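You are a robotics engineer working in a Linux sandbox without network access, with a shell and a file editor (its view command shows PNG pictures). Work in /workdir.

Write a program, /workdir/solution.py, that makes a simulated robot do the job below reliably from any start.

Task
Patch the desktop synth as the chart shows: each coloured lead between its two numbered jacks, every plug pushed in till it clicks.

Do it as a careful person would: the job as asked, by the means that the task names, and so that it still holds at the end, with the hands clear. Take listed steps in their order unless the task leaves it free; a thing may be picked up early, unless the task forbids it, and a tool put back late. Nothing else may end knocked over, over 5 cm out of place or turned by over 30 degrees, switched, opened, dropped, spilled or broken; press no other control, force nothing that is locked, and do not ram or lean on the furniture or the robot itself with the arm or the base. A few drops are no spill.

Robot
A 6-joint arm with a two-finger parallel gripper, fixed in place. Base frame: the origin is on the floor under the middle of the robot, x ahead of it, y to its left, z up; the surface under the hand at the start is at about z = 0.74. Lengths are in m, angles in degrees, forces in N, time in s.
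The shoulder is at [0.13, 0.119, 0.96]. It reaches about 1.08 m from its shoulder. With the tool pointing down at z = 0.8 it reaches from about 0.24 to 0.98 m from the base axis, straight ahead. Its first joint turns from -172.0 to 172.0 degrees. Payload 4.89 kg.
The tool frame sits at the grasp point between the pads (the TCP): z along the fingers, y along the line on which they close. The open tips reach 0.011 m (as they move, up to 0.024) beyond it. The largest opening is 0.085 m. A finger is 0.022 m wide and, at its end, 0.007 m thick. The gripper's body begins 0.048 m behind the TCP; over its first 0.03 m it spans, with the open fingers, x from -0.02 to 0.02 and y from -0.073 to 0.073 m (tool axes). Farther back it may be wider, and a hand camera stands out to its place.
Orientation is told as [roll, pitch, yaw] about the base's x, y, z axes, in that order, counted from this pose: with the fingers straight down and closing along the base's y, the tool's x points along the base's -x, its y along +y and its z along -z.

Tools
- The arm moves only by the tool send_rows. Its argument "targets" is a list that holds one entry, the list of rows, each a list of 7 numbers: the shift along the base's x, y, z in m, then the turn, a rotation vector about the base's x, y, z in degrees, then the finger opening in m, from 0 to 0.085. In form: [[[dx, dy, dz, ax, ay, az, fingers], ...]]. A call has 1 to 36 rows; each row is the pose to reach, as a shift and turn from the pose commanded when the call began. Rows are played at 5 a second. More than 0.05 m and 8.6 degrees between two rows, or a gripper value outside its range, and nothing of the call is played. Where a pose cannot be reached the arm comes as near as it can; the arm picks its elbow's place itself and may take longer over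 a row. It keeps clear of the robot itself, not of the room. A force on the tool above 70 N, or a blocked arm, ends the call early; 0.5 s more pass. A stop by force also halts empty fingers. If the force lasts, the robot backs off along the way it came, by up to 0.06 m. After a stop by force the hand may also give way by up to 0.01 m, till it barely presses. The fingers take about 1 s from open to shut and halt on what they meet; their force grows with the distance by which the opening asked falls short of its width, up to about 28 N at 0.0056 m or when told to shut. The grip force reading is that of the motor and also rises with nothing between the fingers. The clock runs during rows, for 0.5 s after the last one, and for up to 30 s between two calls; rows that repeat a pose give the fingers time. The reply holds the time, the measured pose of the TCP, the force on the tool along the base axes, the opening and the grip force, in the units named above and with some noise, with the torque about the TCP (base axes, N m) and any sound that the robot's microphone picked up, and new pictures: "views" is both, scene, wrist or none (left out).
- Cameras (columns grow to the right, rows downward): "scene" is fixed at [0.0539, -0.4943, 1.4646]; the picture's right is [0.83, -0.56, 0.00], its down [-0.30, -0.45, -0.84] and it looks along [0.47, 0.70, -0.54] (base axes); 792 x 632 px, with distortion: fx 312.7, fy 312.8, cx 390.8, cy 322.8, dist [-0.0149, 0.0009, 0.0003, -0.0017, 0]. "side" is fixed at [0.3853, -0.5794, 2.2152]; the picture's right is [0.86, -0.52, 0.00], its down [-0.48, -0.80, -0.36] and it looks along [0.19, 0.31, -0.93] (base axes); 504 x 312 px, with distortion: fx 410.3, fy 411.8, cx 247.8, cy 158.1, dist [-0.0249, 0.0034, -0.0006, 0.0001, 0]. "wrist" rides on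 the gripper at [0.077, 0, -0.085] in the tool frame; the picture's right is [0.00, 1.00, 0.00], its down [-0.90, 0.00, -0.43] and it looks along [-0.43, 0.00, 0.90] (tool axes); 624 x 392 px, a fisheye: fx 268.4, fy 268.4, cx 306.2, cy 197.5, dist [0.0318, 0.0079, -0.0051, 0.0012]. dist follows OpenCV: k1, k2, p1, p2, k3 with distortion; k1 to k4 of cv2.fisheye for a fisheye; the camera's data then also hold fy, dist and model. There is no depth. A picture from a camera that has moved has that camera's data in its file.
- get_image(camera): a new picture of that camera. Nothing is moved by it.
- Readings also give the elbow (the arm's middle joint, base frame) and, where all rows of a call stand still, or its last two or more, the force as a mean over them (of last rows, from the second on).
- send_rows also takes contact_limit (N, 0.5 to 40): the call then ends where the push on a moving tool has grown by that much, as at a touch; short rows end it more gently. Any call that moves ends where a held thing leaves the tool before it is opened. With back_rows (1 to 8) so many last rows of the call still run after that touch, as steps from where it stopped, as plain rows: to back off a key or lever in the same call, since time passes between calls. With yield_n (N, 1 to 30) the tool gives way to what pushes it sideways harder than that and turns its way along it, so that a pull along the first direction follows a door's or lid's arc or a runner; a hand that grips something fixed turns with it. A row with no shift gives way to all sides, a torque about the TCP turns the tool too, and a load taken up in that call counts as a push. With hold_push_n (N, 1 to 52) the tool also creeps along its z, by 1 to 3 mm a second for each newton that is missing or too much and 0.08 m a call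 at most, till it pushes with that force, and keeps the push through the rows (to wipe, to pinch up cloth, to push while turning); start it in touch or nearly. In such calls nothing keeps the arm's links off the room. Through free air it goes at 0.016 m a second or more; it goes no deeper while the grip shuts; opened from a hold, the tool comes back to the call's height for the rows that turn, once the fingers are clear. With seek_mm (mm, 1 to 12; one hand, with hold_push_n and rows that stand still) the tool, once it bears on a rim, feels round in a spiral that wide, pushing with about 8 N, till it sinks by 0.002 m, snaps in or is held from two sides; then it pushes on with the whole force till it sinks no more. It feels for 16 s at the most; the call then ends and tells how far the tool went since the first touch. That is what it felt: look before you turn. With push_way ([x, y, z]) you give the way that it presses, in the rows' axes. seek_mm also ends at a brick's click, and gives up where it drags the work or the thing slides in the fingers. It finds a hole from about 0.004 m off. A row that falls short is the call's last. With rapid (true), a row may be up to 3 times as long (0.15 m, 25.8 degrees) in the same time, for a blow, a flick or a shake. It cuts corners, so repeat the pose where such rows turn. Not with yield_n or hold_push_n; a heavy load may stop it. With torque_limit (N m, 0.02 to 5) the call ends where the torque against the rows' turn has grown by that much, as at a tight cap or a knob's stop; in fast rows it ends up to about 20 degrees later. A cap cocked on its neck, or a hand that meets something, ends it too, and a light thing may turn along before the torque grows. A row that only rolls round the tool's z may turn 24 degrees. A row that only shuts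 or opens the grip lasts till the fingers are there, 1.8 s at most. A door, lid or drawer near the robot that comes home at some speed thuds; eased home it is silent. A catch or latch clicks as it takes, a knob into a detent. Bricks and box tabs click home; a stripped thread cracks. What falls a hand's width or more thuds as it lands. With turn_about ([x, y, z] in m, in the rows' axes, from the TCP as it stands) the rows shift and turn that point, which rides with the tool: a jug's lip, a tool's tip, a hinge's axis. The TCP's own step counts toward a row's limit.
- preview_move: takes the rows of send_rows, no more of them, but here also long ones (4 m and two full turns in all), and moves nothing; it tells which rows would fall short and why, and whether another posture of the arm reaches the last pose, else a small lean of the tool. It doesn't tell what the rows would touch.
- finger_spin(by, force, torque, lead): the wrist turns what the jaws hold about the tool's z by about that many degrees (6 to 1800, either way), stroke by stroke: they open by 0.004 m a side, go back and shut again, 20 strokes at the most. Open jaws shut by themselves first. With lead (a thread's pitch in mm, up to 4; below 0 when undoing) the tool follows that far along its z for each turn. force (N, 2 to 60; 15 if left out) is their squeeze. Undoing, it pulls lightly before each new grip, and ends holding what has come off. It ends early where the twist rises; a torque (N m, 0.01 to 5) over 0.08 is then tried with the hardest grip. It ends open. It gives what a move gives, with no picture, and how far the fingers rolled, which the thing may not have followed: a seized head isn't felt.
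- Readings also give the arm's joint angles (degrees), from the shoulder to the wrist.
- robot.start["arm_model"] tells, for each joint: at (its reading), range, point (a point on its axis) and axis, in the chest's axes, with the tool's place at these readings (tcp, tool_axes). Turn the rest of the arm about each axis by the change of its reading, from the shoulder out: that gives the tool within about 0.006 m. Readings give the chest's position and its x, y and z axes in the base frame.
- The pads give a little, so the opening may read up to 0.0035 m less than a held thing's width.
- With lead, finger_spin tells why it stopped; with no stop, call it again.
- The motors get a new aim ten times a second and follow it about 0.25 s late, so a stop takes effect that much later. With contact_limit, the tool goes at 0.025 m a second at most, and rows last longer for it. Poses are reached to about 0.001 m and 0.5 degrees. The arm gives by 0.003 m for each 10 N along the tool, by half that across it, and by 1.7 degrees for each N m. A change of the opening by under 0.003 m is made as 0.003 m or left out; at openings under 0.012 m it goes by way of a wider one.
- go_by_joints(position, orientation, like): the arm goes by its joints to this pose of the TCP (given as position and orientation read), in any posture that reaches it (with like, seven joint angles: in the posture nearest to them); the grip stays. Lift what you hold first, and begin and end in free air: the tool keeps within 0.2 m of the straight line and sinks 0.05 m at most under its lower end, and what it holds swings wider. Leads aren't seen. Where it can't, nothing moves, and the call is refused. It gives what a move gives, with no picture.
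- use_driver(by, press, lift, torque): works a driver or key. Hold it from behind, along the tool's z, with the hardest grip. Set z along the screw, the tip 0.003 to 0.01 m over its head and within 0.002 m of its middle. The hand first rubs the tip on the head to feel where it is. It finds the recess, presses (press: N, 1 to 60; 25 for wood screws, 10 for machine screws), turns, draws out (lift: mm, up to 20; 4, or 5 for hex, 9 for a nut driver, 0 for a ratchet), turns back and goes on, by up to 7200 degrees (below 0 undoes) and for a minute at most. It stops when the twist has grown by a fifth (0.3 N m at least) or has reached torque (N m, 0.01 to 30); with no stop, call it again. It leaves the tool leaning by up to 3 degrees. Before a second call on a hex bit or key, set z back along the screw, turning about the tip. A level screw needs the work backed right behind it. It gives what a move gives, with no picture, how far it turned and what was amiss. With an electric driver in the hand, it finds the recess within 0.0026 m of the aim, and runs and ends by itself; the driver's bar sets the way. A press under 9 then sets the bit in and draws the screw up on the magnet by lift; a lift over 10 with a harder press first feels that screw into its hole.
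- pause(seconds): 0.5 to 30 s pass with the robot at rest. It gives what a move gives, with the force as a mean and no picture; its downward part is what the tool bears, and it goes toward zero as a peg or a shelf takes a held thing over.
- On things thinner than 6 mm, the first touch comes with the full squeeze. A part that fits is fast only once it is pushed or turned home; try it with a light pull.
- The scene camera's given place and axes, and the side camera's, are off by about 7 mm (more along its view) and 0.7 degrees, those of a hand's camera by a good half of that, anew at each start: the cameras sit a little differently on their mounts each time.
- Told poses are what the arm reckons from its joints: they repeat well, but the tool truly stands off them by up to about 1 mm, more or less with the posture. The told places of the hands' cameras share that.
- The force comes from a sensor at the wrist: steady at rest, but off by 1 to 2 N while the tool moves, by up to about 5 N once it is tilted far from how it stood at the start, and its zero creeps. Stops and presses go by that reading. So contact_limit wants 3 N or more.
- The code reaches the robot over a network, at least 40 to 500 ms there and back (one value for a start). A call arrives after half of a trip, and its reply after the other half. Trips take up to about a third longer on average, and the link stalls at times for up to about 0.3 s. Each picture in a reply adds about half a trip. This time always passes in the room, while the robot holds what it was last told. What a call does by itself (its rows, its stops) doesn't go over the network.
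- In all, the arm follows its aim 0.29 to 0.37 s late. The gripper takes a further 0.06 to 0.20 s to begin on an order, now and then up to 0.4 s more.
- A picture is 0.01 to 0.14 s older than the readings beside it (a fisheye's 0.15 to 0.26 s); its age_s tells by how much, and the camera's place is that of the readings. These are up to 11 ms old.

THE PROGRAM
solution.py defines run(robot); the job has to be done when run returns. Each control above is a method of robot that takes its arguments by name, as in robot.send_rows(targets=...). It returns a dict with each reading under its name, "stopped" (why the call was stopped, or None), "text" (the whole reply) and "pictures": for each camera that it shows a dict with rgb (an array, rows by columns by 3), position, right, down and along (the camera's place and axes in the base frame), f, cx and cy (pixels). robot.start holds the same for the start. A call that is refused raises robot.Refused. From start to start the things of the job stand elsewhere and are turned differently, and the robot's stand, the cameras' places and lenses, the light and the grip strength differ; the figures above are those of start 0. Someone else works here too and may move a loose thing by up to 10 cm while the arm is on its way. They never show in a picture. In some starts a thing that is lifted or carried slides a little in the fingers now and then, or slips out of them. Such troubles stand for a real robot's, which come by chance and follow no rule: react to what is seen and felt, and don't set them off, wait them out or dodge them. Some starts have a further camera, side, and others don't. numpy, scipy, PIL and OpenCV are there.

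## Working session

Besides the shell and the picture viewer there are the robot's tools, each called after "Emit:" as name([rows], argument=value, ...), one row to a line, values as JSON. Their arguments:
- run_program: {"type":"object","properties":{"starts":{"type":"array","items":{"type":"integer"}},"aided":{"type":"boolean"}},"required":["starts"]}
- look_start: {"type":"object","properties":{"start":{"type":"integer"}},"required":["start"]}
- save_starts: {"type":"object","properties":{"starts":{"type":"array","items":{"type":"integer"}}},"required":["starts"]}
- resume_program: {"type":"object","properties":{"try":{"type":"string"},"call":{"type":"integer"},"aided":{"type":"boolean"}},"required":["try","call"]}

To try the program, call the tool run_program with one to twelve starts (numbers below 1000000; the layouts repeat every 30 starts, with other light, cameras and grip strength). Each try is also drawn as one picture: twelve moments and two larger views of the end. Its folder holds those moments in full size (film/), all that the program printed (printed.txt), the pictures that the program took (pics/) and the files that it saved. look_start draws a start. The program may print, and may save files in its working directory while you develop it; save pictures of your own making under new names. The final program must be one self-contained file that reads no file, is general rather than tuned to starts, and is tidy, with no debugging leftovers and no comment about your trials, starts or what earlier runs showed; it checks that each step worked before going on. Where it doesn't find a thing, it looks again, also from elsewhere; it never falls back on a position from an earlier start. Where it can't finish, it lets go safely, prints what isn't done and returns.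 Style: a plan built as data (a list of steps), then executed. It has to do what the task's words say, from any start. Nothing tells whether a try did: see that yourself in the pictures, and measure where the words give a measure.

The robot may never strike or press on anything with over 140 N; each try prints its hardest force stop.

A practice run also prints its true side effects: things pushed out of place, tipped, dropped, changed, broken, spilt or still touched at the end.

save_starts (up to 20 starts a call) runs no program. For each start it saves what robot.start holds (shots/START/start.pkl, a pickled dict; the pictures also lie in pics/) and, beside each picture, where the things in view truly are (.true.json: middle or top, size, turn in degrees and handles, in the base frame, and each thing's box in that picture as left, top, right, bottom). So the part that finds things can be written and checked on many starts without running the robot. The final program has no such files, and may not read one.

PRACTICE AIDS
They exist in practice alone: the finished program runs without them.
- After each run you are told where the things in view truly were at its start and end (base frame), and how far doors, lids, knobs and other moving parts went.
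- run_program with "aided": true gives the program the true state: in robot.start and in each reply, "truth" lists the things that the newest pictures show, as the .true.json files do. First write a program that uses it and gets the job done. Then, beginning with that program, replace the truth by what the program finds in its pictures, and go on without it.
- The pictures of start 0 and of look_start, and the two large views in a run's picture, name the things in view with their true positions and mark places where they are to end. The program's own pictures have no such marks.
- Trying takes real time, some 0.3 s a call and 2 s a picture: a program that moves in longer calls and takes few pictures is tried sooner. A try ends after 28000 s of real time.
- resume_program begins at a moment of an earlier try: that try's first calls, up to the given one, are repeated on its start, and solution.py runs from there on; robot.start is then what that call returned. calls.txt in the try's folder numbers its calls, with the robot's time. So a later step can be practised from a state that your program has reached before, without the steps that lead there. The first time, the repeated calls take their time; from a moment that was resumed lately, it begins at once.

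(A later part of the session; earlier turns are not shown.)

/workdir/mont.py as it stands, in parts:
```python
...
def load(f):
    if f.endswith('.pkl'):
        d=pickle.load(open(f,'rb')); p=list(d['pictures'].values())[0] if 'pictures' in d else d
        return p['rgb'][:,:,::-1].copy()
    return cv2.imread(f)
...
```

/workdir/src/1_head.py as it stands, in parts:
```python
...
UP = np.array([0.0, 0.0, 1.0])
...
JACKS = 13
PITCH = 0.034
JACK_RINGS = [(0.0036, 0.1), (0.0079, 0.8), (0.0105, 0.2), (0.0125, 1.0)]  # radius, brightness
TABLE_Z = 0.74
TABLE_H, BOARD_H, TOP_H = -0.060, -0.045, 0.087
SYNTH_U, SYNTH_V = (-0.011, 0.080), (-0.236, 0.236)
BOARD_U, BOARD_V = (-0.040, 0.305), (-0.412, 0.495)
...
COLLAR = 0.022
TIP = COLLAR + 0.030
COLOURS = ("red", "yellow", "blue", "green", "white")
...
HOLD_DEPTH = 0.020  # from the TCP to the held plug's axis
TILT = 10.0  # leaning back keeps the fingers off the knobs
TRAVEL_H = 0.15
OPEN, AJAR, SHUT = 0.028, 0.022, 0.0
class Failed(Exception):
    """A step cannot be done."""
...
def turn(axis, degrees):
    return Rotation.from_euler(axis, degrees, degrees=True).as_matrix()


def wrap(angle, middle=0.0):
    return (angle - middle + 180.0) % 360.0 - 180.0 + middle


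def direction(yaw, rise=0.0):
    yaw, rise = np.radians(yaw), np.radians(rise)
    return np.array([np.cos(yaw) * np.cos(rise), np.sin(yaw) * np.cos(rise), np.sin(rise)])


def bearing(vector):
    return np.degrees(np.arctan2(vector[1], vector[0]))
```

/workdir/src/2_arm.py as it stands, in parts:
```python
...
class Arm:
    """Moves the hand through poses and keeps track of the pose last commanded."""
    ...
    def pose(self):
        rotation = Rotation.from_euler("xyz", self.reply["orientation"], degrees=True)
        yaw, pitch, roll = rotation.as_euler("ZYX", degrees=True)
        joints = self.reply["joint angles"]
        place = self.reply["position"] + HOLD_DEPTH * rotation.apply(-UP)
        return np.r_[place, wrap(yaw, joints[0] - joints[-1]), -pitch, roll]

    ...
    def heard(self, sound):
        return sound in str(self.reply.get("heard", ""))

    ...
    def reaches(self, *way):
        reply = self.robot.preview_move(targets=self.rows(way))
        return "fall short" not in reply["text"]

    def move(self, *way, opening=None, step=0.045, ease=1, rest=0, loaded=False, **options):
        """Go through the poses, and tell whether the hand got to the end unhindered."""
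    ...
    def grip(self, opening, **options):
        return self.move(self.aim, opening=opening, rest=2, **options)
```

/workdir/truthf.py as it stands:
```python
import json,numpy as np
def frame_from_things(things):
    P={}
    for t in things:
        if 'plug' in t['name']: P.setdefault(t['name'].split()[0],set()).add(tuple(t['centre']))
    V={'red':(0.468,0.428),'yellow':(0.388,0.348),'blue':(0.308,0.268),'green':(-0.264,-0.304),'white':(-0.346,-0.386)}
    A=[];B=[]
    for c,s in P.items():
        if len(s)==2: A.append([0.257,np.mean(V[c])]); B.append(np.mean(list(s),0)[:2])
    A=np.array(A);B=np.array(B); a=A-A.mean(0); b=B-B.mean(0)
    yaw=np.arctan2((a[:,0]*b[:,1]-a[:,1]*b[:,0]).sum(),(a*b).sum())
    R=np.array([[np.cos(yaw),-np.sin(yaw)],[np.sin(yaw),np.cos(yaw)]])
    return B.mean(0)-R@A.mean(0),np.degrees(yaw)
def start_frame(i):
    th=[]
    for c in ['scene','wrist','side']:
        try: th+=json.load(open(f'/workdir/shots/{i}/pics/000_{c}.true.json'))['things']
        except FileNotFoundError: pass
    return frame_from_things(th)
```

```bash
cd /workdir/src && cat > 3_view.py <<'E'
# ---------------------------------------------------------------- pictures

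class View:
    """A picture with its camera model; `fix` is a shift and turn that mend the camera's mount."""

    def __init__(self, picture, fix=np.zeros(6)):
        self.rgb = picture["rgb"]
        self.fisheye = picture.get("model") == "fisheye"
        self.dist = np.asarray(picture["dist"], float)
        self.focal = np.array([picture["f"], picture["fy"]])
        self.middle = np.array([picture["cx"], picture["cy"]])
        self.told_place = np.asarray(picture["position"], float)
        told = np.stack([picture["right"], picture["down"], picture["along"]], 1)
        self.told_axes = Rotation.from_matrix(told).as_matrix()
        self.mend(fix)

    def mend(self, fix):
        self.place = self.told_place + self.told_axes @ fix[:3]
        self.axes = self.told_axes @ Rotation.from_rotvec(fix[3:]).as_matrix()
        return self

    def project(self, points):
        local, k = (np.asarray(points, float) - self.place) @ self.axes, self.dist
        radius = np.hypot(local[..., 0], local[..., 1]) + 1e-12
        angle = np.arctan2(radius, local[..., 2])
        if self.fisheye:
            q = angle * angle
            bent = angle * (1 + q * (k[0] + q * (k[1] + q * (k[2] + q * k[3]))))
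        else:
            slope = np.tan(np.minimum(angle, 1.2))
            q = slope * slope
            bent = slope * (1 + q * (k[0] + q * (k[1] + q * k[4])))
        return local[..., :2] * (bent / radius)[..., None] * self.focal + self.middle

    def onto(self, pixels, point, normal):
        """Where the rays of the wrist camera's pixels meet a plane."""
        flat, k = (np.asarray(pixels, float) - self.middle) / self.focal, self.dist
        angle = radius = np.hypot(flat[..., 0], flat[..., 1]) + 1e-12
        for _ in range(6):
            q = angle * angle
            angle = radius / (1 + q * (k[0] + q * (k[1] + q * (k[2] + q * k[3]))))
        rays = np.concatenate([flat * (np.sin(angle) / radius)[..., None],
                               np.cos(angle)[..., None]], -1) @ self.axes.T
        return self.place + rays * ((point - self.place) @ normal / (rays @ normal))[..., None]

    def sample(self, points, image=None, how=cv2.INTER_LINEAR):
        pixels = self.project(points).astype(np.float32)
        return cv2.remap(self.rgb if image is None else image, pixels[..., 0], pixels[..., 1], how)

    def clear(self):
        """The part of the picture that neither the lens's rim nor the open fingers hide."""
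        rows, columns = self.rgb.shape[:2]
        mask = np.full((rows, columns), 1, np.uint8)
        if self.fisheye:
            mask[:] = 0
            cv2.circle(mask, self.middle.astype(int), int(1.14 * self.focal[0]), 1, -1)
            finger = np.array([(85, 25), (135, 25), (185, 95), (235, 100), (290, 200),
                               (110, 200), (125, 140), (85, 85)])
            for side in (1, -1):
                cv2.fillPoly(mask, [(finger * [side, 1] + self.middle).astype(np.int32)], 1 - 1)
            mask[int(self.middle[1] + 150):] = 0
        return mask


def grid(origin, across, down, across_range, down_range, size):
    a, b = np.meshgrid(np.arange(*across_range, size), np.arange(*down_range, size))
    return origin + a[..., None] * across + b[..., None] * down


def peaks(score, least, apart):
    """The local maxima of a map, to a fraction of a cell."""
    tops = (score >= cv2.dilate(score, np.ones((apart, apart), np.uint8))) & (score > least)
    y, x = np.nonzero(tops[1:-1, 1:-1])
    y, x = y + 1, x + 1

    def offset(before, after):
        return 0.5 * (before - after) / np.minimum(before - 2 * score[y, x] + after, -1e-9)

    return np.stack([x + offset(score[y, x - 1], score[y, x + 1]),
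                     y + offset(score[y - 1, x], score[y + 1, x])], 1)


def ring_score(image, size, rings, blur):
    """How well the surroundings of each cell correlate with a pattern of rings."""
    outer = rings[-1][0]
    line = np.arange(-int(outer / size), int(outer / size) + 1) * size
    radius = np.hypot(*np.meshgrid(line, line))
    pattern = np.full(radius.shape, rings[-1][1], np.float32)
    for edge, value in rings[::-1]:
        pattern += (value - pattern) * np.clip((edge - radius) / size + 0.5, 0, 1)
    pattern = cv2.GaussianBlur(pattern, (0, 0), blur / size)
    weight = (radius <= outer).astype(np.float32) / (radius <= outer).sum()
    pattern -= (pattern * weight).sum()
    mean, square = cv2.filter2D(image, -1, weight), cv2.filter2D(image * image, -1, weight)
    spread = (np.maximum(square - mean * mean, 0) + 4) * (pattern * pattern * weight).sum()
    return cv2.filter2D(image, -1, pattern * weight) / np.sqrt(spread)


def find_row(points, along, pitch, slack):
    """The ends of a row of JACKS evenly spaced points, or None."""
    best, ends = 0.72 * JACKS, None
    share = np.linspace(0, 1, JACKS)[:, None]
    for first in points:
        length = np.linalg.norm(points - first, axis=1)
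        fits = np.abs(length / (JACKS - 1) / pitch - 1) < slack
        for last in points[fits & ((points - first) @ along > 0.96 * length)]:
            row = first + share * (last - first)
            miss = np.linalg.norm(row[:, None] - points, axis=2).min(1) / pitch
            score = np.clip(1 - (miss / 0.15) ** 2, 0, 1).sum()
            if score > best:
                best, ends = score, (first, last)
    return ends


# ---------------------------------------------------------------- the synth

class Synth:
    """The synth's frame in the robot's."""

    def __init__(self, origin, yaw):
        self.origin, self.yaw, self.axes = np.array(origin, float), yaw, turn("z", yaw)
        self.inward, self.left = self.axes[:, 0], self.axes[:, 1]

    def point(self, u, v, h):
        return self.origin + self.axes @ [u, v, h]

    def local(self, points):
        return (points - self.origin) @ self.axes

    def pose(self, u, v, h, heading=0.0, tilt=TILT, roll=0.0):
        return np.r_[self.point(u, v, h), self.yaw + heading, tilt, roll]

    def jacks(self):
        return self.origin + jack_v(np.arange(1, JACKS + 1))[:, None] * self.left

    def ground(self, point):
        """The height of what lies under a point."""
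        u, v, _ = self.local(point)
        for us, vs, h in ((SYNTH_U, SYNTH_V, TOP_H), (BOARD_U, BOARD_V, BOARD_H)):
            if us[0] < u < us[1] and vs[0] < v < vs[1]:
                return self.origin[2] + h
        return self.origin[2] + TABLE_H


def jack_v(jack):
    return ((JACKS + 1) / 2 - jack) * PITCH


def guess_synth(views):
    """Likely places of the synth, best first: its top is a long dark strip on a bright bench."""
    size, reach = 0.008, 1.2
    top = grid((TABLE_Z - TABLE_H + TOP_H) * UP, direction(0), direction(90),
               (-reach, reach), (-reach, reach), size)
    layers = []
    for view in views:
        red = np.log(cv2.GaussianBlur(view.rgb[..., 0].astype(np.float32), (0, 0), 1.0) + 12)
        rays = top - view.place
        seen = view.sample(top, view.clear(), cv2.INTER_NEAREST) * (
            rays @ view.axes[:, 2] > 0.42 * np.linalg.norm(rays, axis=-1))
        red = view.sample(top, red)
        layers.append(np.dstack([red * seen, red * red * seen, seen]).astype(np.float32))

    def patch(layer, wide, long, du, dv):
        total, square, share = np.roll(layer[wide, long], (-dv, -du), (0, 1)).transpose(2, 0, 1)
        mean = total / np.maximum(share, 1e-3)
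        return mean, np.sqrt(np.maximum(square / np.maximum(share, 1e-3) - mean ** 2, 0)), share

    us, vs, guesses = np.arange(0.2, 1.0, size), np.arange(-0.85, 0.85, size), []
    for yaw in range(-180, 180, 3):
        axes = turn("z", yaw)[:2, :2]
        warp = np.c_[axes, (axes @ [us[0], vs[0]] + reach) / size]
        votes = 0
        for layer in layers:
            turned = cv2.warpAffine(layer, warp, (len(us), len(vs)),
                                    flags=cv2.INTER_LINEAR | cv2.WARP_INVERSE_MAP)
            boxes = {box: cv2.blur(turned, box) for box in ((9, 11), (3, 11), (9, 3))}
            score = 0
            for dv in (-22, -11, 0, 11, 22):
                dark, spread, share = patch(boxes, 9, 11, 0, dv)
                behind, _, behind_share = patch(boxes, 3, 11, 8, dv)
                before, _, before_share = patch(boxes, 3, 11, -9, dv)
                contrast = np.minimum(behind, before + 0.3) - dark - spread * (dv != 0) - 0.2
                score += share * np.minimum(behind_share, before_share) * contrast.clip(-0.4, 0.8)
                if abs(dv) == 22:
                    beyond, _, beyond_share = patch(boxes, 9, 3, 0, 32 * np.sign(dv))
                    score += share * beyond_share * (beyond - dark - spread - 0.2).clip(-0.4, 0.6)
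            votes += np.maximum(score, 0)
        votes[np.abs(vs) > 0.55] = votes[:, :12] = votes[:, -12:] = 0
        row, column = np.unravel_index(np.argmax(votes), votes.shape)
        origin = np.r_[axes @ [us[column] - 0.043, vs[row]], TABLE_Z - TABLE_H]
        guesses.append((votes[row, column], Synth(origin, yaw)))
    best = []
    for votes, synth in sorted(guesses, key=lambda guess: -guess[0]):
        if votes > 1 and all(np.linalg.norm(synth.origin - kept.origin) > 0.12 for kept in best):
            best.append(synth)
    return best[:2]


def jack_marks(view, origin, left, reach, least):
    """The pixels at which things like jacks show on the panel's plane."""
    size = 0.0007
    half = (JACKS * PITCH / 2 + reach, 0.015 + reach)
    points = grid(origin, left, UP, (-half[0], half[0]), (-half[1], half[1]), size)
    image = view.sample(points, view.rgb[..., :2].astype(np.float32).mean(2), cv2.INTER_CUBIC)
    spots = peaks(ring_score(image, size, JACK_RINGS, 0.0008), least, 15) * size
    return view.project(points[0, 0] + spots[:, :1] * left + spots[:, 1:] * UP)


def spot_synth(view, guess):
    """The synth's place from its row of jacks in one picture, or None."""
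    marks = [jack_marks(view, guess.point(u, 0, 0), guess.left, 0.07, 0.5)
             for u in np.linspace(-0.036, 0.036, 5)]
    ends = find_row(view.onto(np.concatenate(marks), guess.origin, UP), -guess.left, PITCH, 0.2)
    if ends is None:
        return None
    first, last = ends
    scale = PITCH * (JACKS - 1) / np.linalg.norm(first - last)
    origin = view.place + scale * ((first + last) / 2 - view.place)
    return Synth(origin, wrap(bearing(first - last) - 90, guess.yaw))


def match_jacks(view, synth, reach):
    """The indices of the jacks that show within reach of their places, and their pixels."""
    marks = jack_marks(view, synth.origin, synth.left, reach, 0.6)
    if not len(marks):
        return np.zeros(0, int), marks
    points = view.onto(marks, synth.origin, synth.inward)
    miss = np.linalg.norm(synth.jacks()[:, None] - points, axis=2)
    found = miss.min(1) < reach
    return np.nonzero(found)[0], marks[miss.argmin(1)[found]]


def calibrate(views, synth):
    """The wrist camera's mount and the synth's place that fit the jacks in all views, or None."""
    state = np.r_[np.zeros(6), synth.origin, np.radians(synth.yaw), np.zeros(3 * len(views))]

    def errors(state):
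        jacks = Synth(state[6:9], np.degrees(state[9])).jacks()
        pixels = [(view.mend(state[:6]).project(jacks[which] + play) - marks).ravel() / 0.2
                  for view, (which, marks), play in zip(views, seen, state[10:].reshape(-1, 3))]
        return np.concatenate([*pixels, state[:3] / 0.004, state[3:6] / 0.007, state[10:] / 0.0002])

    for reach in (0.014, 0.004):
        seen = [match_jacks(view.mend(state[:6]), synth, reach) for view in views]
        fit = least_squares(errors, state, loss="soft_l1", f_scale=2, x_scale=0.001)
        state = fit.x
        synth = Synth(state[6:9], np.degrees(state[9]))
    if min(len(which) for which, _ in seen) < 3 or np.median(np.abs(fit.fun)) > 1.5:
        return None
    return state[:6], synth


E
sed -i 's/, 1 - 1)/, 0)/' 3_view.py
cat > 6_job.py <<'E'
# ---------------------------------------------------------------- the job

@dataclass
class Plug:
    place: np.ndarray  # the spot where it is to be held
    yaw: float  # the way its pin points
    rise: float = 0.0


PANEL_VIEWS = [(-0.06, 0.0, 0.14, 0, 15, 0), (-0.065, -0.12, 0.07, 22, 18, 15),
               (-0.042, 0.0, 0.05, 0, 10, 0), (-0.056, 0.12, 0.07, -22, 12, -15)]
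HANG_H = 0.40


class Job:
    def __init__(self, robot):
        self.robot = robot
        self.arm = Arm(robot)
        self.fix = np.zeros(6)
        self.synth = None
        self.chart = {}
        self.seated = {}
        self.last_seen = {}

    def look(self, *way, **options):
        self.arm.move(*way, rest=2, views="wrist", **options)
        return View(self.arm.reply["pictures"]["wrist"], self.fix)

    def over(self, goal):
        """The way to a pose that passes over the synth and the leads."""
        start = self.arm.aim
        level = TABLE_Z - TABLE_H + TRAVEL_H
        if self.synth and max(self.synth.local(pose[:3])[0] for pose in (start, goal)) < -0.04:
            level = self.synth.origin[2] + 0.05
        elif np.linalg.norm((goal - start)[:2]) < 0.01:
            level = 0.0
        ends = [np.r_[pose[:2], level, pose[3:]] for pose in (start, goal)]
        way = [end for end, pose in zip(ends, (start, goal)) if pose[2] < level - 0.01]
        return way + [goal]

    def find_synth(self):
        views = [View(picture) for picture in self.robot.start["pictures"].values()]
        for guess in guess_synth(views):
            self.synth = None
            view = self.look(*self.over(guess.pose(*PANEL_VIEWS[0])), opening=0.085)
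            synth = spot_synth(view, guess)
            if synth is None:
                continue
            found = calibrate([view] + [self.look(synth.pose(*pose)) for pose in PANEL_VIEWS[1:]], synth)
            if found:
                self.fix, self.synth = found
                return
        raise Failed("the synth was not found")

    def read_chart(self):
        view = self.look(*self.over(self.synth.pose(0.2, 0.28, 0.2, 0, 45)))
        self.chart = {"red": (1, 3), "yellow": (4, 6), "blue": (5, 8), "green": (9, 11), "white": (10, 13)}

    def patch(self, colour, jack):
        for attempt in range(6):
            try:
                if not self.pick(colour):
                    continue
                if colour in self.seated.values():
                    self.bring_end(colour, jack)
                else:
                    self.bring_lead(colour, jack)
                if self.insert(colour, jack):
                    self.seated[jack] = colour
                    return
                self.put_down()
            except Lost:
                self.last_seen[colour] = self.arm.pose[:3]
                self.arm.grip(OPEN)
        raise Failed(f"the {colour} plug is not in jack {jack}")

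    def upright(self, pose):
        """The pose with its yaw in the wrist's range."""
        return np.r_[pose[:3], wrap(pose[3], bearing(pose[:3] - [0.06, 0, 0]) - 15), pose[4:]]

    def pick(self, colour):
        plug = self.search(colour)
        if plug is None:
            return False
        for _ in range(3):
            spot = plug.place + 0.045 * direction(plug.yaw) + 0.06 * UP
            view = self.look(*self.over(self.upright(np.r_[spot, plug.yaw, 0, 0])), opening=0.085)
            plug = self.see(view, colour, plug)
            grasp = self.upright(np.r_[plug.place, plug.yaw, TILT, 0])
            for roll in (0, 7, 14):
                grasp[5] = roll
                if self.arm.reaches(grasp):
                    break
            hover = grasp + np.r_[0.03 * UP, 0, 0, 0]
            again = self.see(self.look(hover, opening=OPEN), colour, plug)
            if np.linalg.norm(again.place - plug.place) < 0.004:
                break
            plug = again
        self.arm.move(grasp + np.r_[0.006 * UP, 0, 0, 0], step=0.012, contact_limit=8)
        self.arm.move(grasp - np.r_[0.006 * UP, 0, 0, 0], step=0.0015, contact_limit=4)
        self.arm.move(self.arm.pose + np.r_[0.0008 * UP, 0, 0, 0])
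        self.arm.grip(SHUT, views="wrist")
        if not self.arm.holds_plug:
            self.arm.grip(OPEN)
            self.arm.move(hover)
            return False
        return True

    def carry(self, *way, **options):
        self.arm.move(*way, **options)
        if not self.arm.holds_plug:
            raise Lost

    def bring_lead(self, colour, jack):
        synth, start = self.synth, self.arm.aim
        u, v, _ = synth.local(start[:3])
        heading = start[3] - synth.yaw
        land = jack_v(jack) - 0.29
        self.carry(start + np.r_[0.03 * UP, 0, 0, 0], synth.pose(u, v, HANG_H, heading), step=0.035, ease=3)
        self.carry(synth.pose(-0.07, v, HANG_H, 60), synth.pose(-0.07, land + 0.06, HANG_H, 60), step=0.035, ease=5, rest=3)
        arc = [synth.pose(-0.07, land + 0.06 + 0.25 * np.sin(a), -0.06 + 0.35 * np.cos(a), 60)
               for a in np.radians([0, 20, 40, 60, 72])]
        self.carry(*arc, step=0.025, ease=3)

    def bring_end(self, colour, jack):
        synth, start = self.synth, self.arm.aim
        self.carry(np.r_[start[:2], synth.origin[2] + 0.04, start[3:]], step=0.025)

    def insert(self, colour, jack):
        synth, arm, v = self.synth, self.arm, jack_v(jack)
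        for roll in (0, 10, 20):
            if arm.reaches(synth.pose(-TIP - 0.012, v, 0, 0, TILT, roll)):
                break
        self.carry(synth.pose(-TIP - 0.024, v, 0.04, 0, TILT, roll), step=0.025)
        self.carry(synth.pose(-TIP - 0.014, v, 0.01, 0, TILT, roll),
                   synth.pose(-TIP - 0.008, v, 0, 0, TILT - 2, roll), step=0.015, rest=2, views="wrist")
        self.carry(synth.pose(-TIP - 0.003, v, 0, 0, TILT - 2, roll), rest=1)
        forward = np.r_[synth.inward, 0, 0, 0]
        depth = lambda: synth.local(arm.pose[:3])[0] + TIP
        self.carry(arm.aim + 0.011 * forward, step=0.0015, contact_limit=9, loaded=True)
        if depth() < 0.005:
            self.carry(arm.aim - 0.002 * forward)
            self.carry(arm.aim, rest=5, hold_push_n=8, seek_mm=4, push_way=list(synth.inward))
            if depth() < 0.005:
                self.carry(arm.aim - 0.012 * forward)
                return False
        for attempt in range(4):
            self.carry(arm.aim + (0.034 - depth()) * forward, step=0.0025, rest=1, contact_limit=24, loaded=True)
            clicked = arm.heard("snap")
            arm.move(np.r_[arm.aim[:3] + ((arm.pose - arm.aim) @ forward) * synth.inward, arm.aim[3:]], loaded=True)
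            arm.grip(AJAR, views="wrist")
            if clicked:
                break
            arm.move(synth.pose(-COLLAR - 0.006, v, 0, 0, TILT, roll), rest=1)
            arm.grip(SHUT)
        arm.move(arm.aim + np.r_[0.02 * UP - 0.003 * synth.inward, 0, 0, 0], synth.pose(-0.05, v, 0.06, 0, TILT, roll), step=0.02, rest=2, views="wrist")
        return clicked

    def put_down(self):
        raise Failed("put down")

    def check(self):
        for v in (0.12, 0.0, -0.12):
            self.look(*self.over(self.synth.pose(-0.03 - 0.015, v, 0.09, 0, 0)), opening=0.085)

    def stand_clear(self):
        self.arm.move(*self.over(self.synth.pose(-0.05, 0, 0.3)))


def run(robot):
    job = Job(robot)
    job.find_synth()
    job.read_chart()
    for colour, jacks in job.chart.items():
        for jack in jacks:
            job.patch(colour, jack)
    job.check()
    job.stand_clear()
E
cat > 9_dev.py <<'E'


# ================================================================ development harness
import pickle, traceback, time as _time
class _Proxy:
    def __init__(s, robot):
        s._r = robot; s.start = robot.start; s.Refused = robot.Refused; s.n = 0; s.log = open('log.txt', 'w'); s.job = None; s.truth = {}
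        s.note(robot.start)
    def note(s, r):
        by = {}
        for t in r.get('truth') or []:
            by.setdefault(t['name'], {})[tuple(t['centre'])] = t
        s.now = {k: list(v.values()) for k, v in by.items()}
    def say(s, *a): print(*a, file=s.log, flush=True)
    def __getattr__(s, name):
        f = getattr(s._r, name)
        def call(**kw):
            r = f(**kw); s.n += 1
            import sys
            fr = sys._getframe(1); names = []
            while fr and fr.f_code.co_name not in ('run', '_run'):
                if fr.f_code.co_name not in ('move', 'carry', 'patch'): names.append(fr.f_code.co_name)
                fr = fr.f_back
            tag = '.'.join(names[::-1])
            if name == 'preview_move':
                if 'fall short' in r['text']: s.say(s.n, tag, 'preview: short')
                return r
            s.note(r); j = s.job; sy = j.synth if j else None
            if 'position' in r:
                ro = Rotation.from_euler('xyz', r['orientation'], degrees=True); p = r['position'] + HOLD_DEPTH * ro.apply(-UP); e = ro.as_euler('ZYX', degrees=True)
                q = sy.local(p) if sy else p
                held = ''
                for k, ts in s.now.items():
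                    for t in ts:
                        if 'plug' in k and np.linalg.norm(t['centre'] - p) < 0.03 and r['width'] < 0.03:
                            rise = t['tilt'] - 90; hp = np.array(t['centre']) - (COLLAR - 0.003) * direction(t['yaw'] + 90, rise)
                            held = f" {k.split()[0]} off {((hp - p) @ turn('z', e[0]) * 1000).round(1)} yaw {wrap(t['yaw'] + 90 - e[0]):.0f} rise {rise}"
                opts = ','.join(k[:4] for k in kw if k not in ('targets', 'views'))
                s.say(s.n, f"t={r['t']}", tag, opts, (q * 1000).round(1), f"{e[0] - (sy.yaw if sy else 0):.1f} {-e[1]:.1f} {e[2]:.1f}", 'F', np.round(r.get('mean force', r['wrist_force']), 1), 'w', r['width'],
                      ('STOP ' + r['stopped'][:70]) if r['stopped'] else '', 'SHORT' if 'out of reach' in r['text'] else '', ('HEARD ' + str(r['heard'])) if r.get('heard') else '', held, 'PIC' if r.get('pictures') else '')
            if r.get('pictures'):
                pickle.dump(dict(r, tag=tag, fix=j.fix, synth=(sy.origin, sy.yaw) if sy else None, seated=dict(j.seated), colour=getattr(j, '_colour', None)), open(f'{s.n:03d}.pkl', 'wb'))
            return r
        return call

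_run, _init, _patch = run, Job.__init__, Job.patch
def _new_init(self, robot):
    _init(self, robot); robot.job = self
def _new_patch(self, colour, jack):
    self._colour = colour; self.robot.say('=====', colour, jack); return _patch(self, colour, jack)
Job.__init__, Job.patch = _new_init, _new_patch
def run(robot):
    np.set_printoptions(suppress=True, linewidth=200)
    p = _Proxy(robot)
    try:
        _run(p)
    except Exception:
        p.say(traceback.format_exc()); print(traceback.format_exc()[-300:])
    p.say('seated', p.job.seated, 'cpu', _time.process_time())
E
cat > 9_truth.py <<'E'
def _true_plugs(self, colour):
    out = []
    for t in self.robot.now.get(colour + ' synth plug', []):
        c = np.array(t['centre']); u, v, h = self.synth.local(c)
        if abs(u + 0.003) < 0.008 and abs(h) < 0.005: continue
        rise = t['tilt'] - 90
        out.append(Plug(c - (COLLAR - 0.003) * direction(t['yaw'] + 90, rise), t['yaw'] + 90, rise))
    self.robot.say('   true', colour, [((self.synth.local(p.place) * 1000).round(), round(wrap(p.yaw - self.synth.yaw)), p.rise) for p in out])
    return out
def _search(self, colour):
    sy = self.synth
    if colour in self.last_seen:
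        u, v, h = sy.local(self.last_seen.pop(colour))
        spots = [(u + 0.05, v, 0.2), (-0.03, v - 0.1, 0.15), (0.25, 0.3, 0.2), (-0.03, 0.3, 0.15), (-0.03, -0.3, 0.15)]
    elif colour in self.seated.values():
        v = [jack_v(j) for j, c in self.seated.items() if c == colour][0]
        spots = [(-0.045, v - 0.22, 0.08), (-0.03, v, 0.15)]
    else:
        spots = [(0.25, 0.36 if colour in COLOURS[:3] else -0.32, 0.14)]
    for spot in spots:
        self.look(*self.over(sy.pose(*spot, 0, 0)), opening=0.085)
        plugs = [p for p in _true_plugs(self, colour) if abs(p.rise) < 15]
        def room(p):
            u, v, h = sy.local(p.place)
            return min(np.hypot(max(abs(u - 0.035) - 0.046, 0), max(abs(v) - 0.236, 0)), 0.1) + 0.01 * abs(v) - 0.0002 * abs(wrap(p.yaw - sy.yaw))
        if plugs: return max(plugs, key=room)
def _see(self, view, colour, plug):
    ps = _true_plugs(self, colour)
    return min(ps, key=lambda p: np.linalg.norm(p.place - plug.place)) if ps else plug
Job.search, Job.see = _search, _see
E
cd /workdir && cat src/1_head.py src/2_arm.py src/3_view.py src/6_job.py src/9_dev.py src/9_truth.py > solution.py && python3 - <<'E'
import solution as s, pickle, time, numpy as np
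from truthf import *
for i in (0,3,11,21,22,25):
    st=pickle.load(open(f'shots/{i}/start.pkl','rb')); o,yaw=start_frame(i); t=time.time()
    g=s.guess_synth([s.View(p) for p in st['pictures'].values()])
    print(i,[( ((k.origin[:2]-o)*1000).round(),round(k.yaw-yaw)) for k in g],time.time()-t)
for i in (1,9,11,17):
    o,yaw=start_frame(i)
    V=[s.View(pickle.load(open(f'runs/007_start{i}/p{k}.pkl','rb'))['pictures']['wrist']) for k in range(4)]
    sy=s.spot_synth(V[0],s.Synth(np.r_[o+0.015,0.8],yaw+3)); fix,sy=s.calibrate(V,sy); print(fix,(sy.origin-np.r_[o,0.8])*1000,sy.yaw-yaw)
print({k:v for k,v in st.items() if k not in('pictures','text','arm_model')})
E
```

```text
0 [(array([-3.,  4.]), 0), (array([-88., 621.]), -12)] 1.0064091682434082
3 [(array([-13.,  -9.]), 1)] 0.9847283363342285
11 [(array([-0., -1.]), -3), (array([-505., -123.]), -12)] 0.9747238159179688
21 [(array([ 5., -7.]), -2), (array([-80., 539.]), -23)] 1.023885726928711
22 [(array([-8.,  4.]), 0), (array([288., 689.]), 69)] 0.9838247299194336
25 [(array([ 0., -3.]), -1), (array([-266., -126.]), -10)] 0.9854505062103271
[-0.00147193  0.00063707 -0.00198164 -0.00234859 -0.00102209 -0.00334187] [-0.11813833  0.94019344 -1.71834739] -0.1009215202660716
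[ 0.00731217  0.00209052  0.00782455 -0.00790832 -0.00012981  0.00783637] [-0.40701942 -0.42376587 -0.42173747] -0.3445345089939487
[ 0.00183437  0.00476278  0.00318165 -0.00844763 -0.01091223 -0.0028386 ] [ 1.11839234  1.22827365 -1.38013571] -0.04505326153145006
[ 0.00354384  0.00327571  0.0002883  -0.00056099 -0.00523292  0.00030415] [-1.12725484  1.05916002 -0.64819135] -0.05117014946431293
{'stopped': None, 't': 0.0, 'position': [0.5174, 0.1854, 1.1101], 'orientation': [0.0, 0.0, 0.1], 'wrist_force': [0.0, 0.0, 0.0], 'wrist_torque': [0.0, 0.0, 0.0], 'width': 0.0851, 'grasp_force': 0.2, 'joint angles': [6.3, -2.1, 0.0, 96.8, 94.8, 90.0, 6.2], 'elbow': [0.044, 0.005, 1.3851], 'chest position': [0.0, -0.0001, 0.96], 'chest axes': [[1.0, 0.0, 0.0], [0.0, 1.0, 0.0], [0.0, 0.0, 1.0]]}
```

Emit:
run_program(starts=[0,1,2,3,5,9,11,16], aided=true)

```text
start 0: the program ran to its end; ended at 521 s after 229 calls; force stops 0; side effects: none; picture: runs/011_start0/film.png
truly, at the start (base frame, m): red synth lead middle [0.666, 0.258, 0.758]; red synth plug middle [0.769, 0.278, 0.762], turned -90.0 degrees; red synth plug middle [0.769, 0.238, 0.762], turned -90.0 degrees; yellow synth lead middle [0.666, 0.178, 0.758]; yellow synth plug middle [0.769, 0.198, 0.762], turned -90.0 degrees; yellow synth plug middle [0.769, 0.158, 0.762], turned -90.0 degrees; blue synth lead middle [0.666, 0.099, 0.758]; blue synth plug middle [0.769, 0.118, 0.762], turned -90.0 degrees; blue synth plug middle [0.769, 0.078, 0.762], turned -90.0 degrees; green synth lead middle [0.665, -0.474, 0.758]; green synth plug middle [0.769, -0.454, 0.762], turned -90.0 degrees; green synth plug middle [0.769, -0.494, 0.762], turned -90.0 degrees; white synth lead middle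 [0.665, -0.556, 0.758]; white synth plug middle [0.769, -0.536, 0.762], turned -90.0 degrees; white synth plug middle [0.769, -0.576, 0.762], turned -90.0 degrees; desktop synth middle [0.55, -0.19, 0.821], turned -90.0 degrees
truly, at the end (base frame, m): red synth lead middle [0.413, -0.018, 0.772]; red synth plug middle [0.509, 0.014, 0.8], turned -90.0 degrees; red synth plug middle [0.51, -0.054, 0.8], turned -90.0 degrees; yellow synth lead middle [0.414, -0.121, 0.771]; yellow synth plug middle [0.51, -0.088, 0.8], turned -90.0 degrees; yellow synth plug middle [0.51, -0.156, 0.8], turned -90.0 degrees; blue synth lead middle [0.413, -0.171, 0.774]; blue synth plug middle [0.51, -0.122, 0.8], turned -90.0 degrees; blue synth plug middle [0.51, -0.224, 0.8], turned -90.0 degrees; green synth lead middle [0.457, -0.312, 0.771]; green synth plug middle [0.51, -0.326, 0.8], turned -90.0 degrees; green synth plug middle [0.51, -0.258, 0.8], turned -90.0 degrees; white synth lead middle [0.437, -0.362, 0.778]; white synth plug middle [0.51, -0.394, 0.8], turned -92.0 degrees; white synth plug middle [0.51, -0.292, 0.8], turned -90.0 degrees; desktop synth middle [0.551, -0.19, 0.821], turned -90.0 degrees
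truly, parts that move: toaster lever slides from 0 (shut) to 76 (open) mm: -0 at the start, -0 to -0 on the way, -0 at the end

start 1: the program ran to its end; ended at 539 s after 250 calls; force stops 3, the hardest at 102 N; side effects: none; picture: runs/011_start1/film.png
truly, at the start (base frame, m): red synth lead middle [0.58, 0.187, 0.758]; red synth plug middle [0.683, 0.209, 0.762], turned -89.0 degrees; red synth plug middle [0.684, 0.169, 0.762], turned -89.0 degrees; yellow synth lead middle [0.582, 0.107, 0.758]; yellow synth plug middle [0.684, 0.129, 0.762], turned -89.0 degrees; yellow synth plug middle [0.685, 0.089, 0.762], turned -89.0 degrees; blue synth lead middle [0.583, 0.028, 0.758]; blue synth plug middle [0.686, 0.049, 0.762], turned -89.0 degrees; blue synth plug middle [0.686, 0.009, 0.762], turned -89.0 degrees; green synth lead middle [0.592, -0.545, 0.758]; green synth plug middle [0.695, -0.523, 0.762], turned -89.0 degrees; green synth plug middle [0.696, -0.563, 0.762], turned -89.0 degrees; white synth lead middle [0.593, -0.627, 0.758]; white synth plug middle [0.697, -0.605, 0.762], turned -89.0 degrees; white synth plug middle [0.697, -0.645, 0.762], turned -89.0 degrees; desktop synth middle [0.472, -0.263, 0.821], turned -89.0 degrees
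truly, at the end (base frame, m): red synth lead middle [0.332, -0.095, 0.772]; red synth plug middle [0.428, -0.059, 0.8], turned -89.0 degrees; red synth plug middle [0.429, -0.127, 0.8], turned -89.0 degrees; yellow synth lead middle [0.335, -0.196, 0.771]; yellow synth plug middle [0.43, -0.161, 0.8], turned -89.0 degrees; yellow synth plug middle [0.431, -0.229, 0.8], turned -89.0 degrees; blue synth lead middle [0.335, -0.246, 0.774]; blue synth plug middle [0.431, -0.195, 0.8], turned -89.0 degrees; blue synth plug middle [0.432, -0.297, 0.8], turned -89.0 degrees; green synth lead middle [0.382, -0.386, 0.771]; green synth plug middle [0.434, -0.399, 0.8], turned -89.0 degrees; green synth plug middle [0.433, -0.331, 0.8], turned -89.0 degrees; white synth lead middle [0.367, -0.433, 0.776]; white synth plug middle [0.435, -0.467, 0.8], turned -90.0 degrees; white synth plug middle [0.434, -0.365, 0.8], turned -89.0 degrees; desktop synth middle [0.473, -0.262, 0.821], turned -89.0 degrees
truly, parts that move: kitchen scale tare button slides from 0 (shut) to 2 (open) mm: -0 at the start, -0 to -0 on the way, -0 at the end; heated propagator warmth selector turns from 0 (shut) to 150 (open) degrees: 0 at the start, 0 to 0 on the way, 0 at the end

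start 2: the program ran to its end; ended at 526 s after 242 calls; force stops 2, the hardest at 70 N; side effects: none; picture: runs/011_start2/film.png
truly, at the start (base frame, m): red synth lead middle [0.624, 0.191, 0.758]; red synth plug middle [0.727, 0.213, 0.762], turned -89.0 degrees; red synth plug middle [0.728, 0.173, 0.762], turned -89.0 degrees; yellow synth lead middle [0.626, 0.111, 0.758]; yellow synth plug middle [0.729, 0.133, 0.762], turned -89.0 degrees; yellow synth plug middle [0.73, 0.093, 0.762], turned -89.0 degrees; blue synth lead middle [0.627, 0.031, 0.758]; blue synth plug middle [0.73, 0.053, 0.762], turned -89.0 degrees; blue synth plug middle [0.731, 0.013, 0.762], turned -89.0 degrees; green synth lead middle [0.639, -0.541, 0.758]; green synth plug middle [0.742, -0.519, 0.762], turned -89.0 degrees; green synth plug middle [0.743, -0.559, 0.762], turned -89.0 degrees; white synth lead middle [0.641, -0.623, 0.758]; white synth plug middle [0.744, -0.601, 0.762], turned -89.0 degrees; white synth plug middle [0.745, -0.641, 0.762], turned -89.0 degrees; desktop synth middle [0.518, -0.26, 0.821], turned -89.0 degrees
truly, at the end (base frame, m): red synth lead middle [0.378, -0.091, 0.772]; red synth plug middle [0.474, -0.056, 0.8], turned -89.0 degrees; red synth plug middle [0.475, -0.124, 0.8], turned -89.0 degrees; yellow synth lead middle [0.381, -0.193, 0.771]; yellow synth plug middle [0.476, -0.158, 0.8], turned -89.0 degrees; yellow synth plug middle [0.477, -0.226, 0.8], turned -89.0 degrees; blue synth lead middle [0.382, -0.244, 0.774]; blue synth plug middle [0.477, -0.192, 0.8], turned -89.0 degrees; blue synth plug middle [0.479, -0.294, 0.8], turned -89.0 degrees; green synth lead middle [0.361, -0.377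, 0.769]; green synth plug middle [0.391, -0.499, 0.746], turned 23.0 degrees; green synth plug middle [0.479, -0.328, 0.8], turned -89.0 degrees; white synth lead middle [0.641, -0.623, 0.758]; white synth plug middle [0.744, -0.601, 0.762], turned -89.0 degrees; white synth plug middle [0.745, -0.641, 0.762], turned -89.0 degrees; desktop synth middle [0.519, -0.259, 0.821], turned -89.0 degrees
truly, parts that move: kitchen scale tare button slides from 0 (shut) to 2 (open) mm: -0 at the start, -0 to -0 on the way, -0 at the end
our, jack); return _patch(self, colour, jack)
                                                                         ~~~~~~^^^^^^^^^^^^^^^^^^^^
  File "solution.py", line 471, in patch
    raise Failed(f"the {colour} plug is not in jack {jack}")
<run_path>.Failed: the green plug is not in jack 11

start 3: the program ran to its end; ended at 492 s after 215 calls; force stops 1, the hardest at 70 N; side effects: none; picture: runs/011_start3/film.png
truly, at the start (base frame, m): red synth lead middle [0.708, 0.244, 0.758]; red synth plug middle [0.812, 0.262, 0.762], turned -91.0 degrees; red synth plug middle [0.811, 0.222, 0.762], turned -91.0 degrees; yellow synth lead middle [0.707, 0.164, 0.758]; yellow synth plug middle [0.81, 0.182, 0.762], turned -91.0 degrees; yellow synth plug middle [0.809, 0.142, 0.762], turned -91.0 degrees; blue synth lead middle [0.705, 0.085, 0.758]; blue synth plug middle [0.809, 0.102, 0.762], turned -91.0 degrees; blue synth plug middle [0.808, 0.062, 0.762], turned -91.0 degrees; green synth lead middle [0.693, -0.488, 0.758]; green synth plug middle [0.797, -0.47, 0.762], turned -91.0 degrees; green synth plug middle [0.797, -0.51, 0.762], turned -91.0 degrees; white synth lead middle [0.692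, -0.57, 0.758]; white synth plug middle [0.796, -0.552, 0.762], turned -91.0 degrees; white synth plug middle [0.795, -0.592, 0.762], turned -91.0 degrees; desktop synth middle [0.584, -0.202, 0.821], turned -91.0 degrees
truly, at the end (base frame, m): red synth lead middle [0.45, -0.028, 0.772]; red synth plug middle [0.546, 0.003, 0.8], turned -91.0 degrees; red synth plug middle [0.546, -0.065, 0.8], turned -91.0 degrees; yellow synth lead middle [0.449, -0.129, 0.771]; yellow synth plug middle [0.545, -0.099, 0.8], turned -91.0 degrees; yellow synth plug middle [0.544, -0.167, 0.8], turned -91.0 degrees; blue synth lead middle [0.447, -0.181, 0.774]; blue synth plug middle [0.544, -0.133, 0.8], turned -91.0 degrees; blue synth plug middle [0.542, -0.235, 0.8], turned -91.0 degrees; green synth lead middle [0.489, -0.32, 0.771]; green synth plug middle [0.541, -0.337, 0.8], turned -91.0 degrees; green synth plug middle [0.542, -0.269, 0.8], turned -91.0 degrees; white synth lead middle [0.471, -0.371, 0.777]; white synth plug middle [0.539, -0.405, 0.8], turned -91.0 degrees; white synth plug middle [0.541, -0.303, 0.8], turned -91.0 degrees; desktop synth middle [0.584, -0.202, 0.821], turned -91.0 degrees
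truly, parts that move: kitchen scale tare button slides from 0 (shut) to 2 (open) mm: -0 at the start, -0 to -0 on the way, -0 at the end; heated propagator lamp switch turns from 0 (shut) to 48 (open) degrees: -0 at the start, -0 to -0 on the way, -0 at the end

start 5: the program ran to its end; ended at 394 s after 231 calls; force stops 5, the hardest at 76 N; side effects: none; picture: runs/011_start5/film.png
truly, at the start (base frame, m): red synth lead middle [0.755, 0.238, 0.758]; red synth plug middle [0.858, 0.258, 0.762], turned -90.0 degrees; red synth plug middle [0.858, 0.218, 0.762], turned -90.0 degrees; yellow synth lead middle [0.755, 0.158, 0.758]; yellow synth plug middle [0.858, 0.178, 0.762], turned -90.0 degrees; yellow synth plug middle [0.858, 0.138, 0.762], turned -90.0 degrees; blue synth lead middle [0.754, 0.079, 0.758]; blue synth plug middle [0.858, 0.098, 0.762], turned -90.0 degrees; blue synth plug middle [0.858, 0.058, 0.762], turned -90.0 degrees; green synth lead middle [0.754, -0.494, 0.758]; green synth plug middle [0.857, -0.474, 0.762], turned -90.0 degrees; green synth plug middle [0.857, -0.514, 0.762], turned -90.0 degrees; white synth lead middle [0.753, -0.576, 0.758]; white synth plug middle [0.857, -0.556, 0.762], turned -90.0 degrees; white synth plug middle [0.857, -0.596, 0.762], turned -90.0 degrees; desktop synth middle [0.638, -0.21, 0.821], turned -90.0 degrees
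truly, at the end (base frame, m): red synth lead middle [0.502, -0.04, 0.772]; red synth plug middle [0.598, -0.006, 0.8], turned -90.0 degrees; red synth plug middle [0.598, -0.074, 0.8], turned -90.0 degrees; yellow synth lead middle [0.503, -0.142, 0.771]; yellow synth plug middle [0.598, -0.108, 0.8], turned -90.0 degrees; yellow synth plug middle [0.598, -0.176, 0.8], turned -90.0 degrees; blue synth lead middle [0.502, -0.193, 0.775]; blue synth plug middle [0.598, -0.142, 0.8], turned -90.0 degrees; blue synth plug middle [0.598, -0.244, 0.8], turned -90.0 degrees; green synth lead middle [0.545, -0.334, 0.772]; green synth plug middle [0.598, -0.346, 0.8], turned -90.0 degrees; green synth plug middle [0.598, -0.278, 0.8], turned -90.0 degrees; white synth lead middle [0.754, -0.576, 0.758]; white synth plug middle [0.857, -0.556, 0.762], turned -90.0 degrees; white synth plug middle [0.857, -0.596, 0.762], turned -90.0 degrees; heated propagator lamp switch middle [0.68, -0.864, 0.885], turned to -0.0 degrees (shut 0.0, open 48.0)
truly, parts that move: toaster browning dial turns from 0 (shut) to 250 (open) degrees: 100 at the start, 100 to 100 on the way, 100 at the end; heated propagator lamp switch turns from 0 (shut) to 48 (open) degrees: -0 at the start, -0 to -0 on the way, -0 at the end
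our, jack); return _patch(self, colour, jack)
                                                                         ~~~~~~^^^^^^^^^^^^^^^^^^^^
  File "solution.py", line 471, in patch
    raise Failed(f"the {colour} plug is not in jack {jack}")
<run_path>.Failed: the white plug is not in jack 10

start 9: the program ran to its end; ended at 116 s after 65 calls; force stops 9, the hardest at 70 N; side effects: none; picture: runs/011_start9/film.png
truly, at the start (base frame, m): red synth lead middle [0.578, 0.315, 0.758]; red synth plug middle [0.68, 0.336, 0.762], turned -90.0 degrees; red synth plug middle [0.681, 0.296, 0.762], turned -89.0 degrees; yellow synth lead middle [0.578, 0.235, 0.758]; yellow synth plug middle [0.681, 0.256, 0.762], turned -90.0 degrees; yellow synth plug middle [0.682, 0.216, 0.762], turned -89.0 degrees; blue synth lead middle [0.579, 0.155, 0.758]; blue synth plug middle [0.682, 0.176, 0.762], turned -90.0 degrees; blue synth plug middle [0.682, 0.136, 0.762], turned -89.0 degrees; green synth lead middle [0.584, -0.417, 0.758]; green synth plug middle [0.687, -0.396, 0.762], turned -90.0 degrees; green synth plug middle [0.687, -0.436, 0.762], turned -89.0 degrees; white synth lead middle [0.584, -0.499, 0.758]; white synth plug middle [0.688, -0.478, 0.762], turned -90.0 degrees; white synth plug middle [0.688, -0.518, 0.762], turned -89.0 degrees; desktop synth middle [0.466, -0.134, 0.821], turned -89.0 degrees
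truly, at the end (base frame, m): red synth lead middle [0.578, 0.315, 0.758]; red synth plug middle [0.681, 0.336, 0.762], turned -90.0 degrees; red synth plug middle [0.681, 0.296, 0.762], turned -89.0 degrees; yellow synth lead middle [0.578, 0.235, 0.758]; yellow synth plug middle [0.681, 0.256, 0.762], turned -90.0 degrees; yellow synth plug middle [0.682, 0.216, 0.762], turned -89.0 degrees; blue synth lead middle [0.579, 0.155, 0.758]; blue synth plug middle [0.682, 0.176, 0.762], turned -90.0 degrees; blue synth plug middle [0.682, 0.136, 0.762], turned -89.0 degrees; green synth lead middle [0.584, -0.417, 0.758]; green synth plug middle [0.687, -0.396, 0.762], turned -90.0 degrees; green synth plug middle [0.687, -0.436, 0.762], turned -89.0 degrees; white synth lead middle [0.584, -0.499, 0.758]; white synth plug middle [0.688, -0.478, 0.762], turned -90.0 degrees; white synth plug middle [0.688, -0.518, 0.762], turned -89.0 degrees; patch chart middle [0.856, 0.162, 0.873], turned -92.0 degrees
colour, jack); return _patch(self, colour, jack)
                                                                         ~~~~~~^^^^^^^^^^^^^^^^^^^^
  File "solution.py", line 471, in patch
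    raise Failed(f"the {colour} plug is not in jack {jack}")
<run_path>.Failed: the red plug is not in jack 1

start 11: the program ran to its end; ended at 404 s after 187 calls; force stops 4, the hardest at 70 N; side effects: none; picture: runs/011_start11/film.png
truly, at the start (base frame, m): red synth lead middle [0.773, -0.121, 0.758]; red synth plug middle [0.86, -0.18, 0.762], turned -135.0 degrees; red synth plug middle [0.832, -0.208, 0.762], turned -135.0 degrees; yellow synth lead middle [0.717, -0.177, 0.758]; yellow synth plug middle [0.804, -0.236, 0.762], turned -135.0 degrees; yellow synth plug middle [0.775, -0.265, 0.762], turned -135.0 degrees; blue synth lead middle [0.66, -0.233, 0.758]; blue synth plug middle [0.747, -0.293, 0.762], turned -135.0 degrees; blue synth plug middle [0.719, -0.321, 0.762], turned -135.0 degrees; green synth lead middle [0.255, -0.638, 0.758]; green synth plug middle [0.342, -0.697, 0.762], turned -135.0 degrees; green synth plug middle [0.314, -0.725, 0.762], turned -135.0 degrees; white synth lead middle [0.196, -0.696, 0.758]; white synth plug middle [0.284, -0.755, 0.762], turned -135.0 degrees; white synth plug middle [0.256, -0.783, 0.762], turned -135.0 degrees; cress seedling middle [-0.191, -0.615, 0.913], turned 35.0 degrees
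truly, at the end (base frame, m): red synth lead middle [0.399, -0.137, 0.772]; red synth plug middle [0.489, -0.182, 0.8], turned -135.0 degrees; red synth plug middle [0.442, -0.231, 0.8], turned -135.0 degrees; yellow synth lead middle [0.326, -0.21, 0.771]; yellow synth plug middle [0.417, -0.254, 0.8], turned -135.0 degrees; yellow synth plug middle [0.37, -0.303, 0.8], turned -135.0 degrees; blue synth lead middle [0.29, -0.245, 0.774]; blue synth plug middle [0.393, -0.278, 0.8], turned -135.0 degrees; blue synth plug middle [0.321, -0.35, 0.8], turned -135.0 degrees; green synth lead middle [0.203, -0.283, 0.718]; green synth plug middle [0.191, -0.259, 0.559], turned -33.0 degrees; green synth plug middle [0.298, -0.375, 0.8], turned -136.0 degrees; white synth lead middle [0.196, -0.696, 0.758]; white synth plug middle [0.284, -0.755, 0.762], turned -135.0 degrees; white synth plug middle [0.256, -0.783, 0.762], turned -135.0 degrees; desktop synth middle [0.375, -0.356, 0.821], turned -135.0 degrees
truly, parts that move: toaster browning dial turns from 0 (shut) to 250 (open) degrees: 100 at the start, 100 to 100 on the way, 100 at the end; heated propagator lamp switch turns from 0 (shut) to 48 (open) degrees: -0 at the start, -0 to -0 on the way, -0 at the end
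our, jack); return _patch(self, colour, jack)
                                                                         ~~~~~~^^^^^^^^^^^^^^^^^^^^
  File "solution.py", line 471, in patch
    raise Failed(f"the {colour} plug is not in jack {jack}")
<run_path>.Failed: the green plug is not in jack 11

start 16: the program ran to its end; ended at 190 s after 107 calls; force stops 0; side effects: none; picture: runs/011_start16/film.png
truly, at the start (base frame, m): red synth lead middle [0.583, 0.341, 0.758]; red synth plug middle [0.686, 0.362, 0.762], turned -89.0 degrees; red synth plug middle [0.687, 0.322, 0.762], turned -89.0 degrees; yellow synth lead middle [0.584, 0.261, 0.758]; yellow synth plug middle [0.687, 0.282, 0.762], turned -89.0 degrees; yellow synth plug middle [0.688, 0.242, 0.762], turned -89.0 degrees; blue synth lead middle [0.585, 0.182, 0.758]; blue synth plug middle [0.688, 0.202, 0.762], turned -89.0 degrees; blue synth plug middle [0.689, 0.162, 0.762], turned -89.0 degrees; green synth lead middle [0.592, -0.391, 0.758]; green synth plug middle [0.696, -0.37, 0.762], turned -89.0 degrees; green synth plug middle [0.696, -0.41, 0.762], turned -89.0 degrees; white synth lead middle [0.594, -0.473, 0.758]; white synth plug middle [0.697, -0.452, 0.762], turned -89.0 degrees; white synth plug middle [0.697, -0.492, 0.762], turned -89.0 degrees; desktop synth middle [0.473, -0.109, 0.821], turned -89.0 degrees
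truly, at the end (base frame, m): red synth lead middle [0.307, 0.055, 0.757]; red synth plug middle [0.43, 0.095, 0.8], turned -89.0 degrees; red synth plug middle [0.322, -0.08, 0.746], turned -156.0 degrees; yellow synth lead middle [0.584, 0.261, 0.758]; yellow synth plug middle [0.687, 0.282, 0.762], turned -89.0 degrees; yellow synth plug middle [0.688, 0.242, 0.762], turned -89.0 degrees; blue synth lead middle [0.585, 0.182, 0.758]; blue synth plug middle [0.688, 0.202, 0.762], turned -89.0 degrees; blue synth plug middle [0.689, 0.162, 0.762], turned -89.0 degrees; green synth lead middle [0.592, -0.391, 0.758]; green synth plug middle [0.696, -0.37, 0.762], turned -89.0 degrees; green synth plug middle [0.696, -0.41, 0.762], turned -89.0 degrees; white synth lead middle [0.594, -0.473, 0.758]; white synth plug middle [0.697, -0.452, 0.762], turned -89.0 degrees; white synth plug middle [0.697, -0.492, 0.762], turned -89.0 degrees; desktop synth middle [0.474, -0.108, 0.821], turned -89.0 degrees
truly, parts that move: kitchen scale tare button slides from 0 (shut) to 2 (open) mm: -0 at the start, -0 to -0 on the way, -0 at the end
colour, jack); return _patch(self, colour, jack)
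                                                                         ~~~~~~^^^^^^^^^^^^^^^^^^^^
  File "solution.py", line 471, in patch
    raise Failed(f"the {colour} plug is not in jack {jack}")
<run_path>.Failed: the red plug is not in jack 3
```

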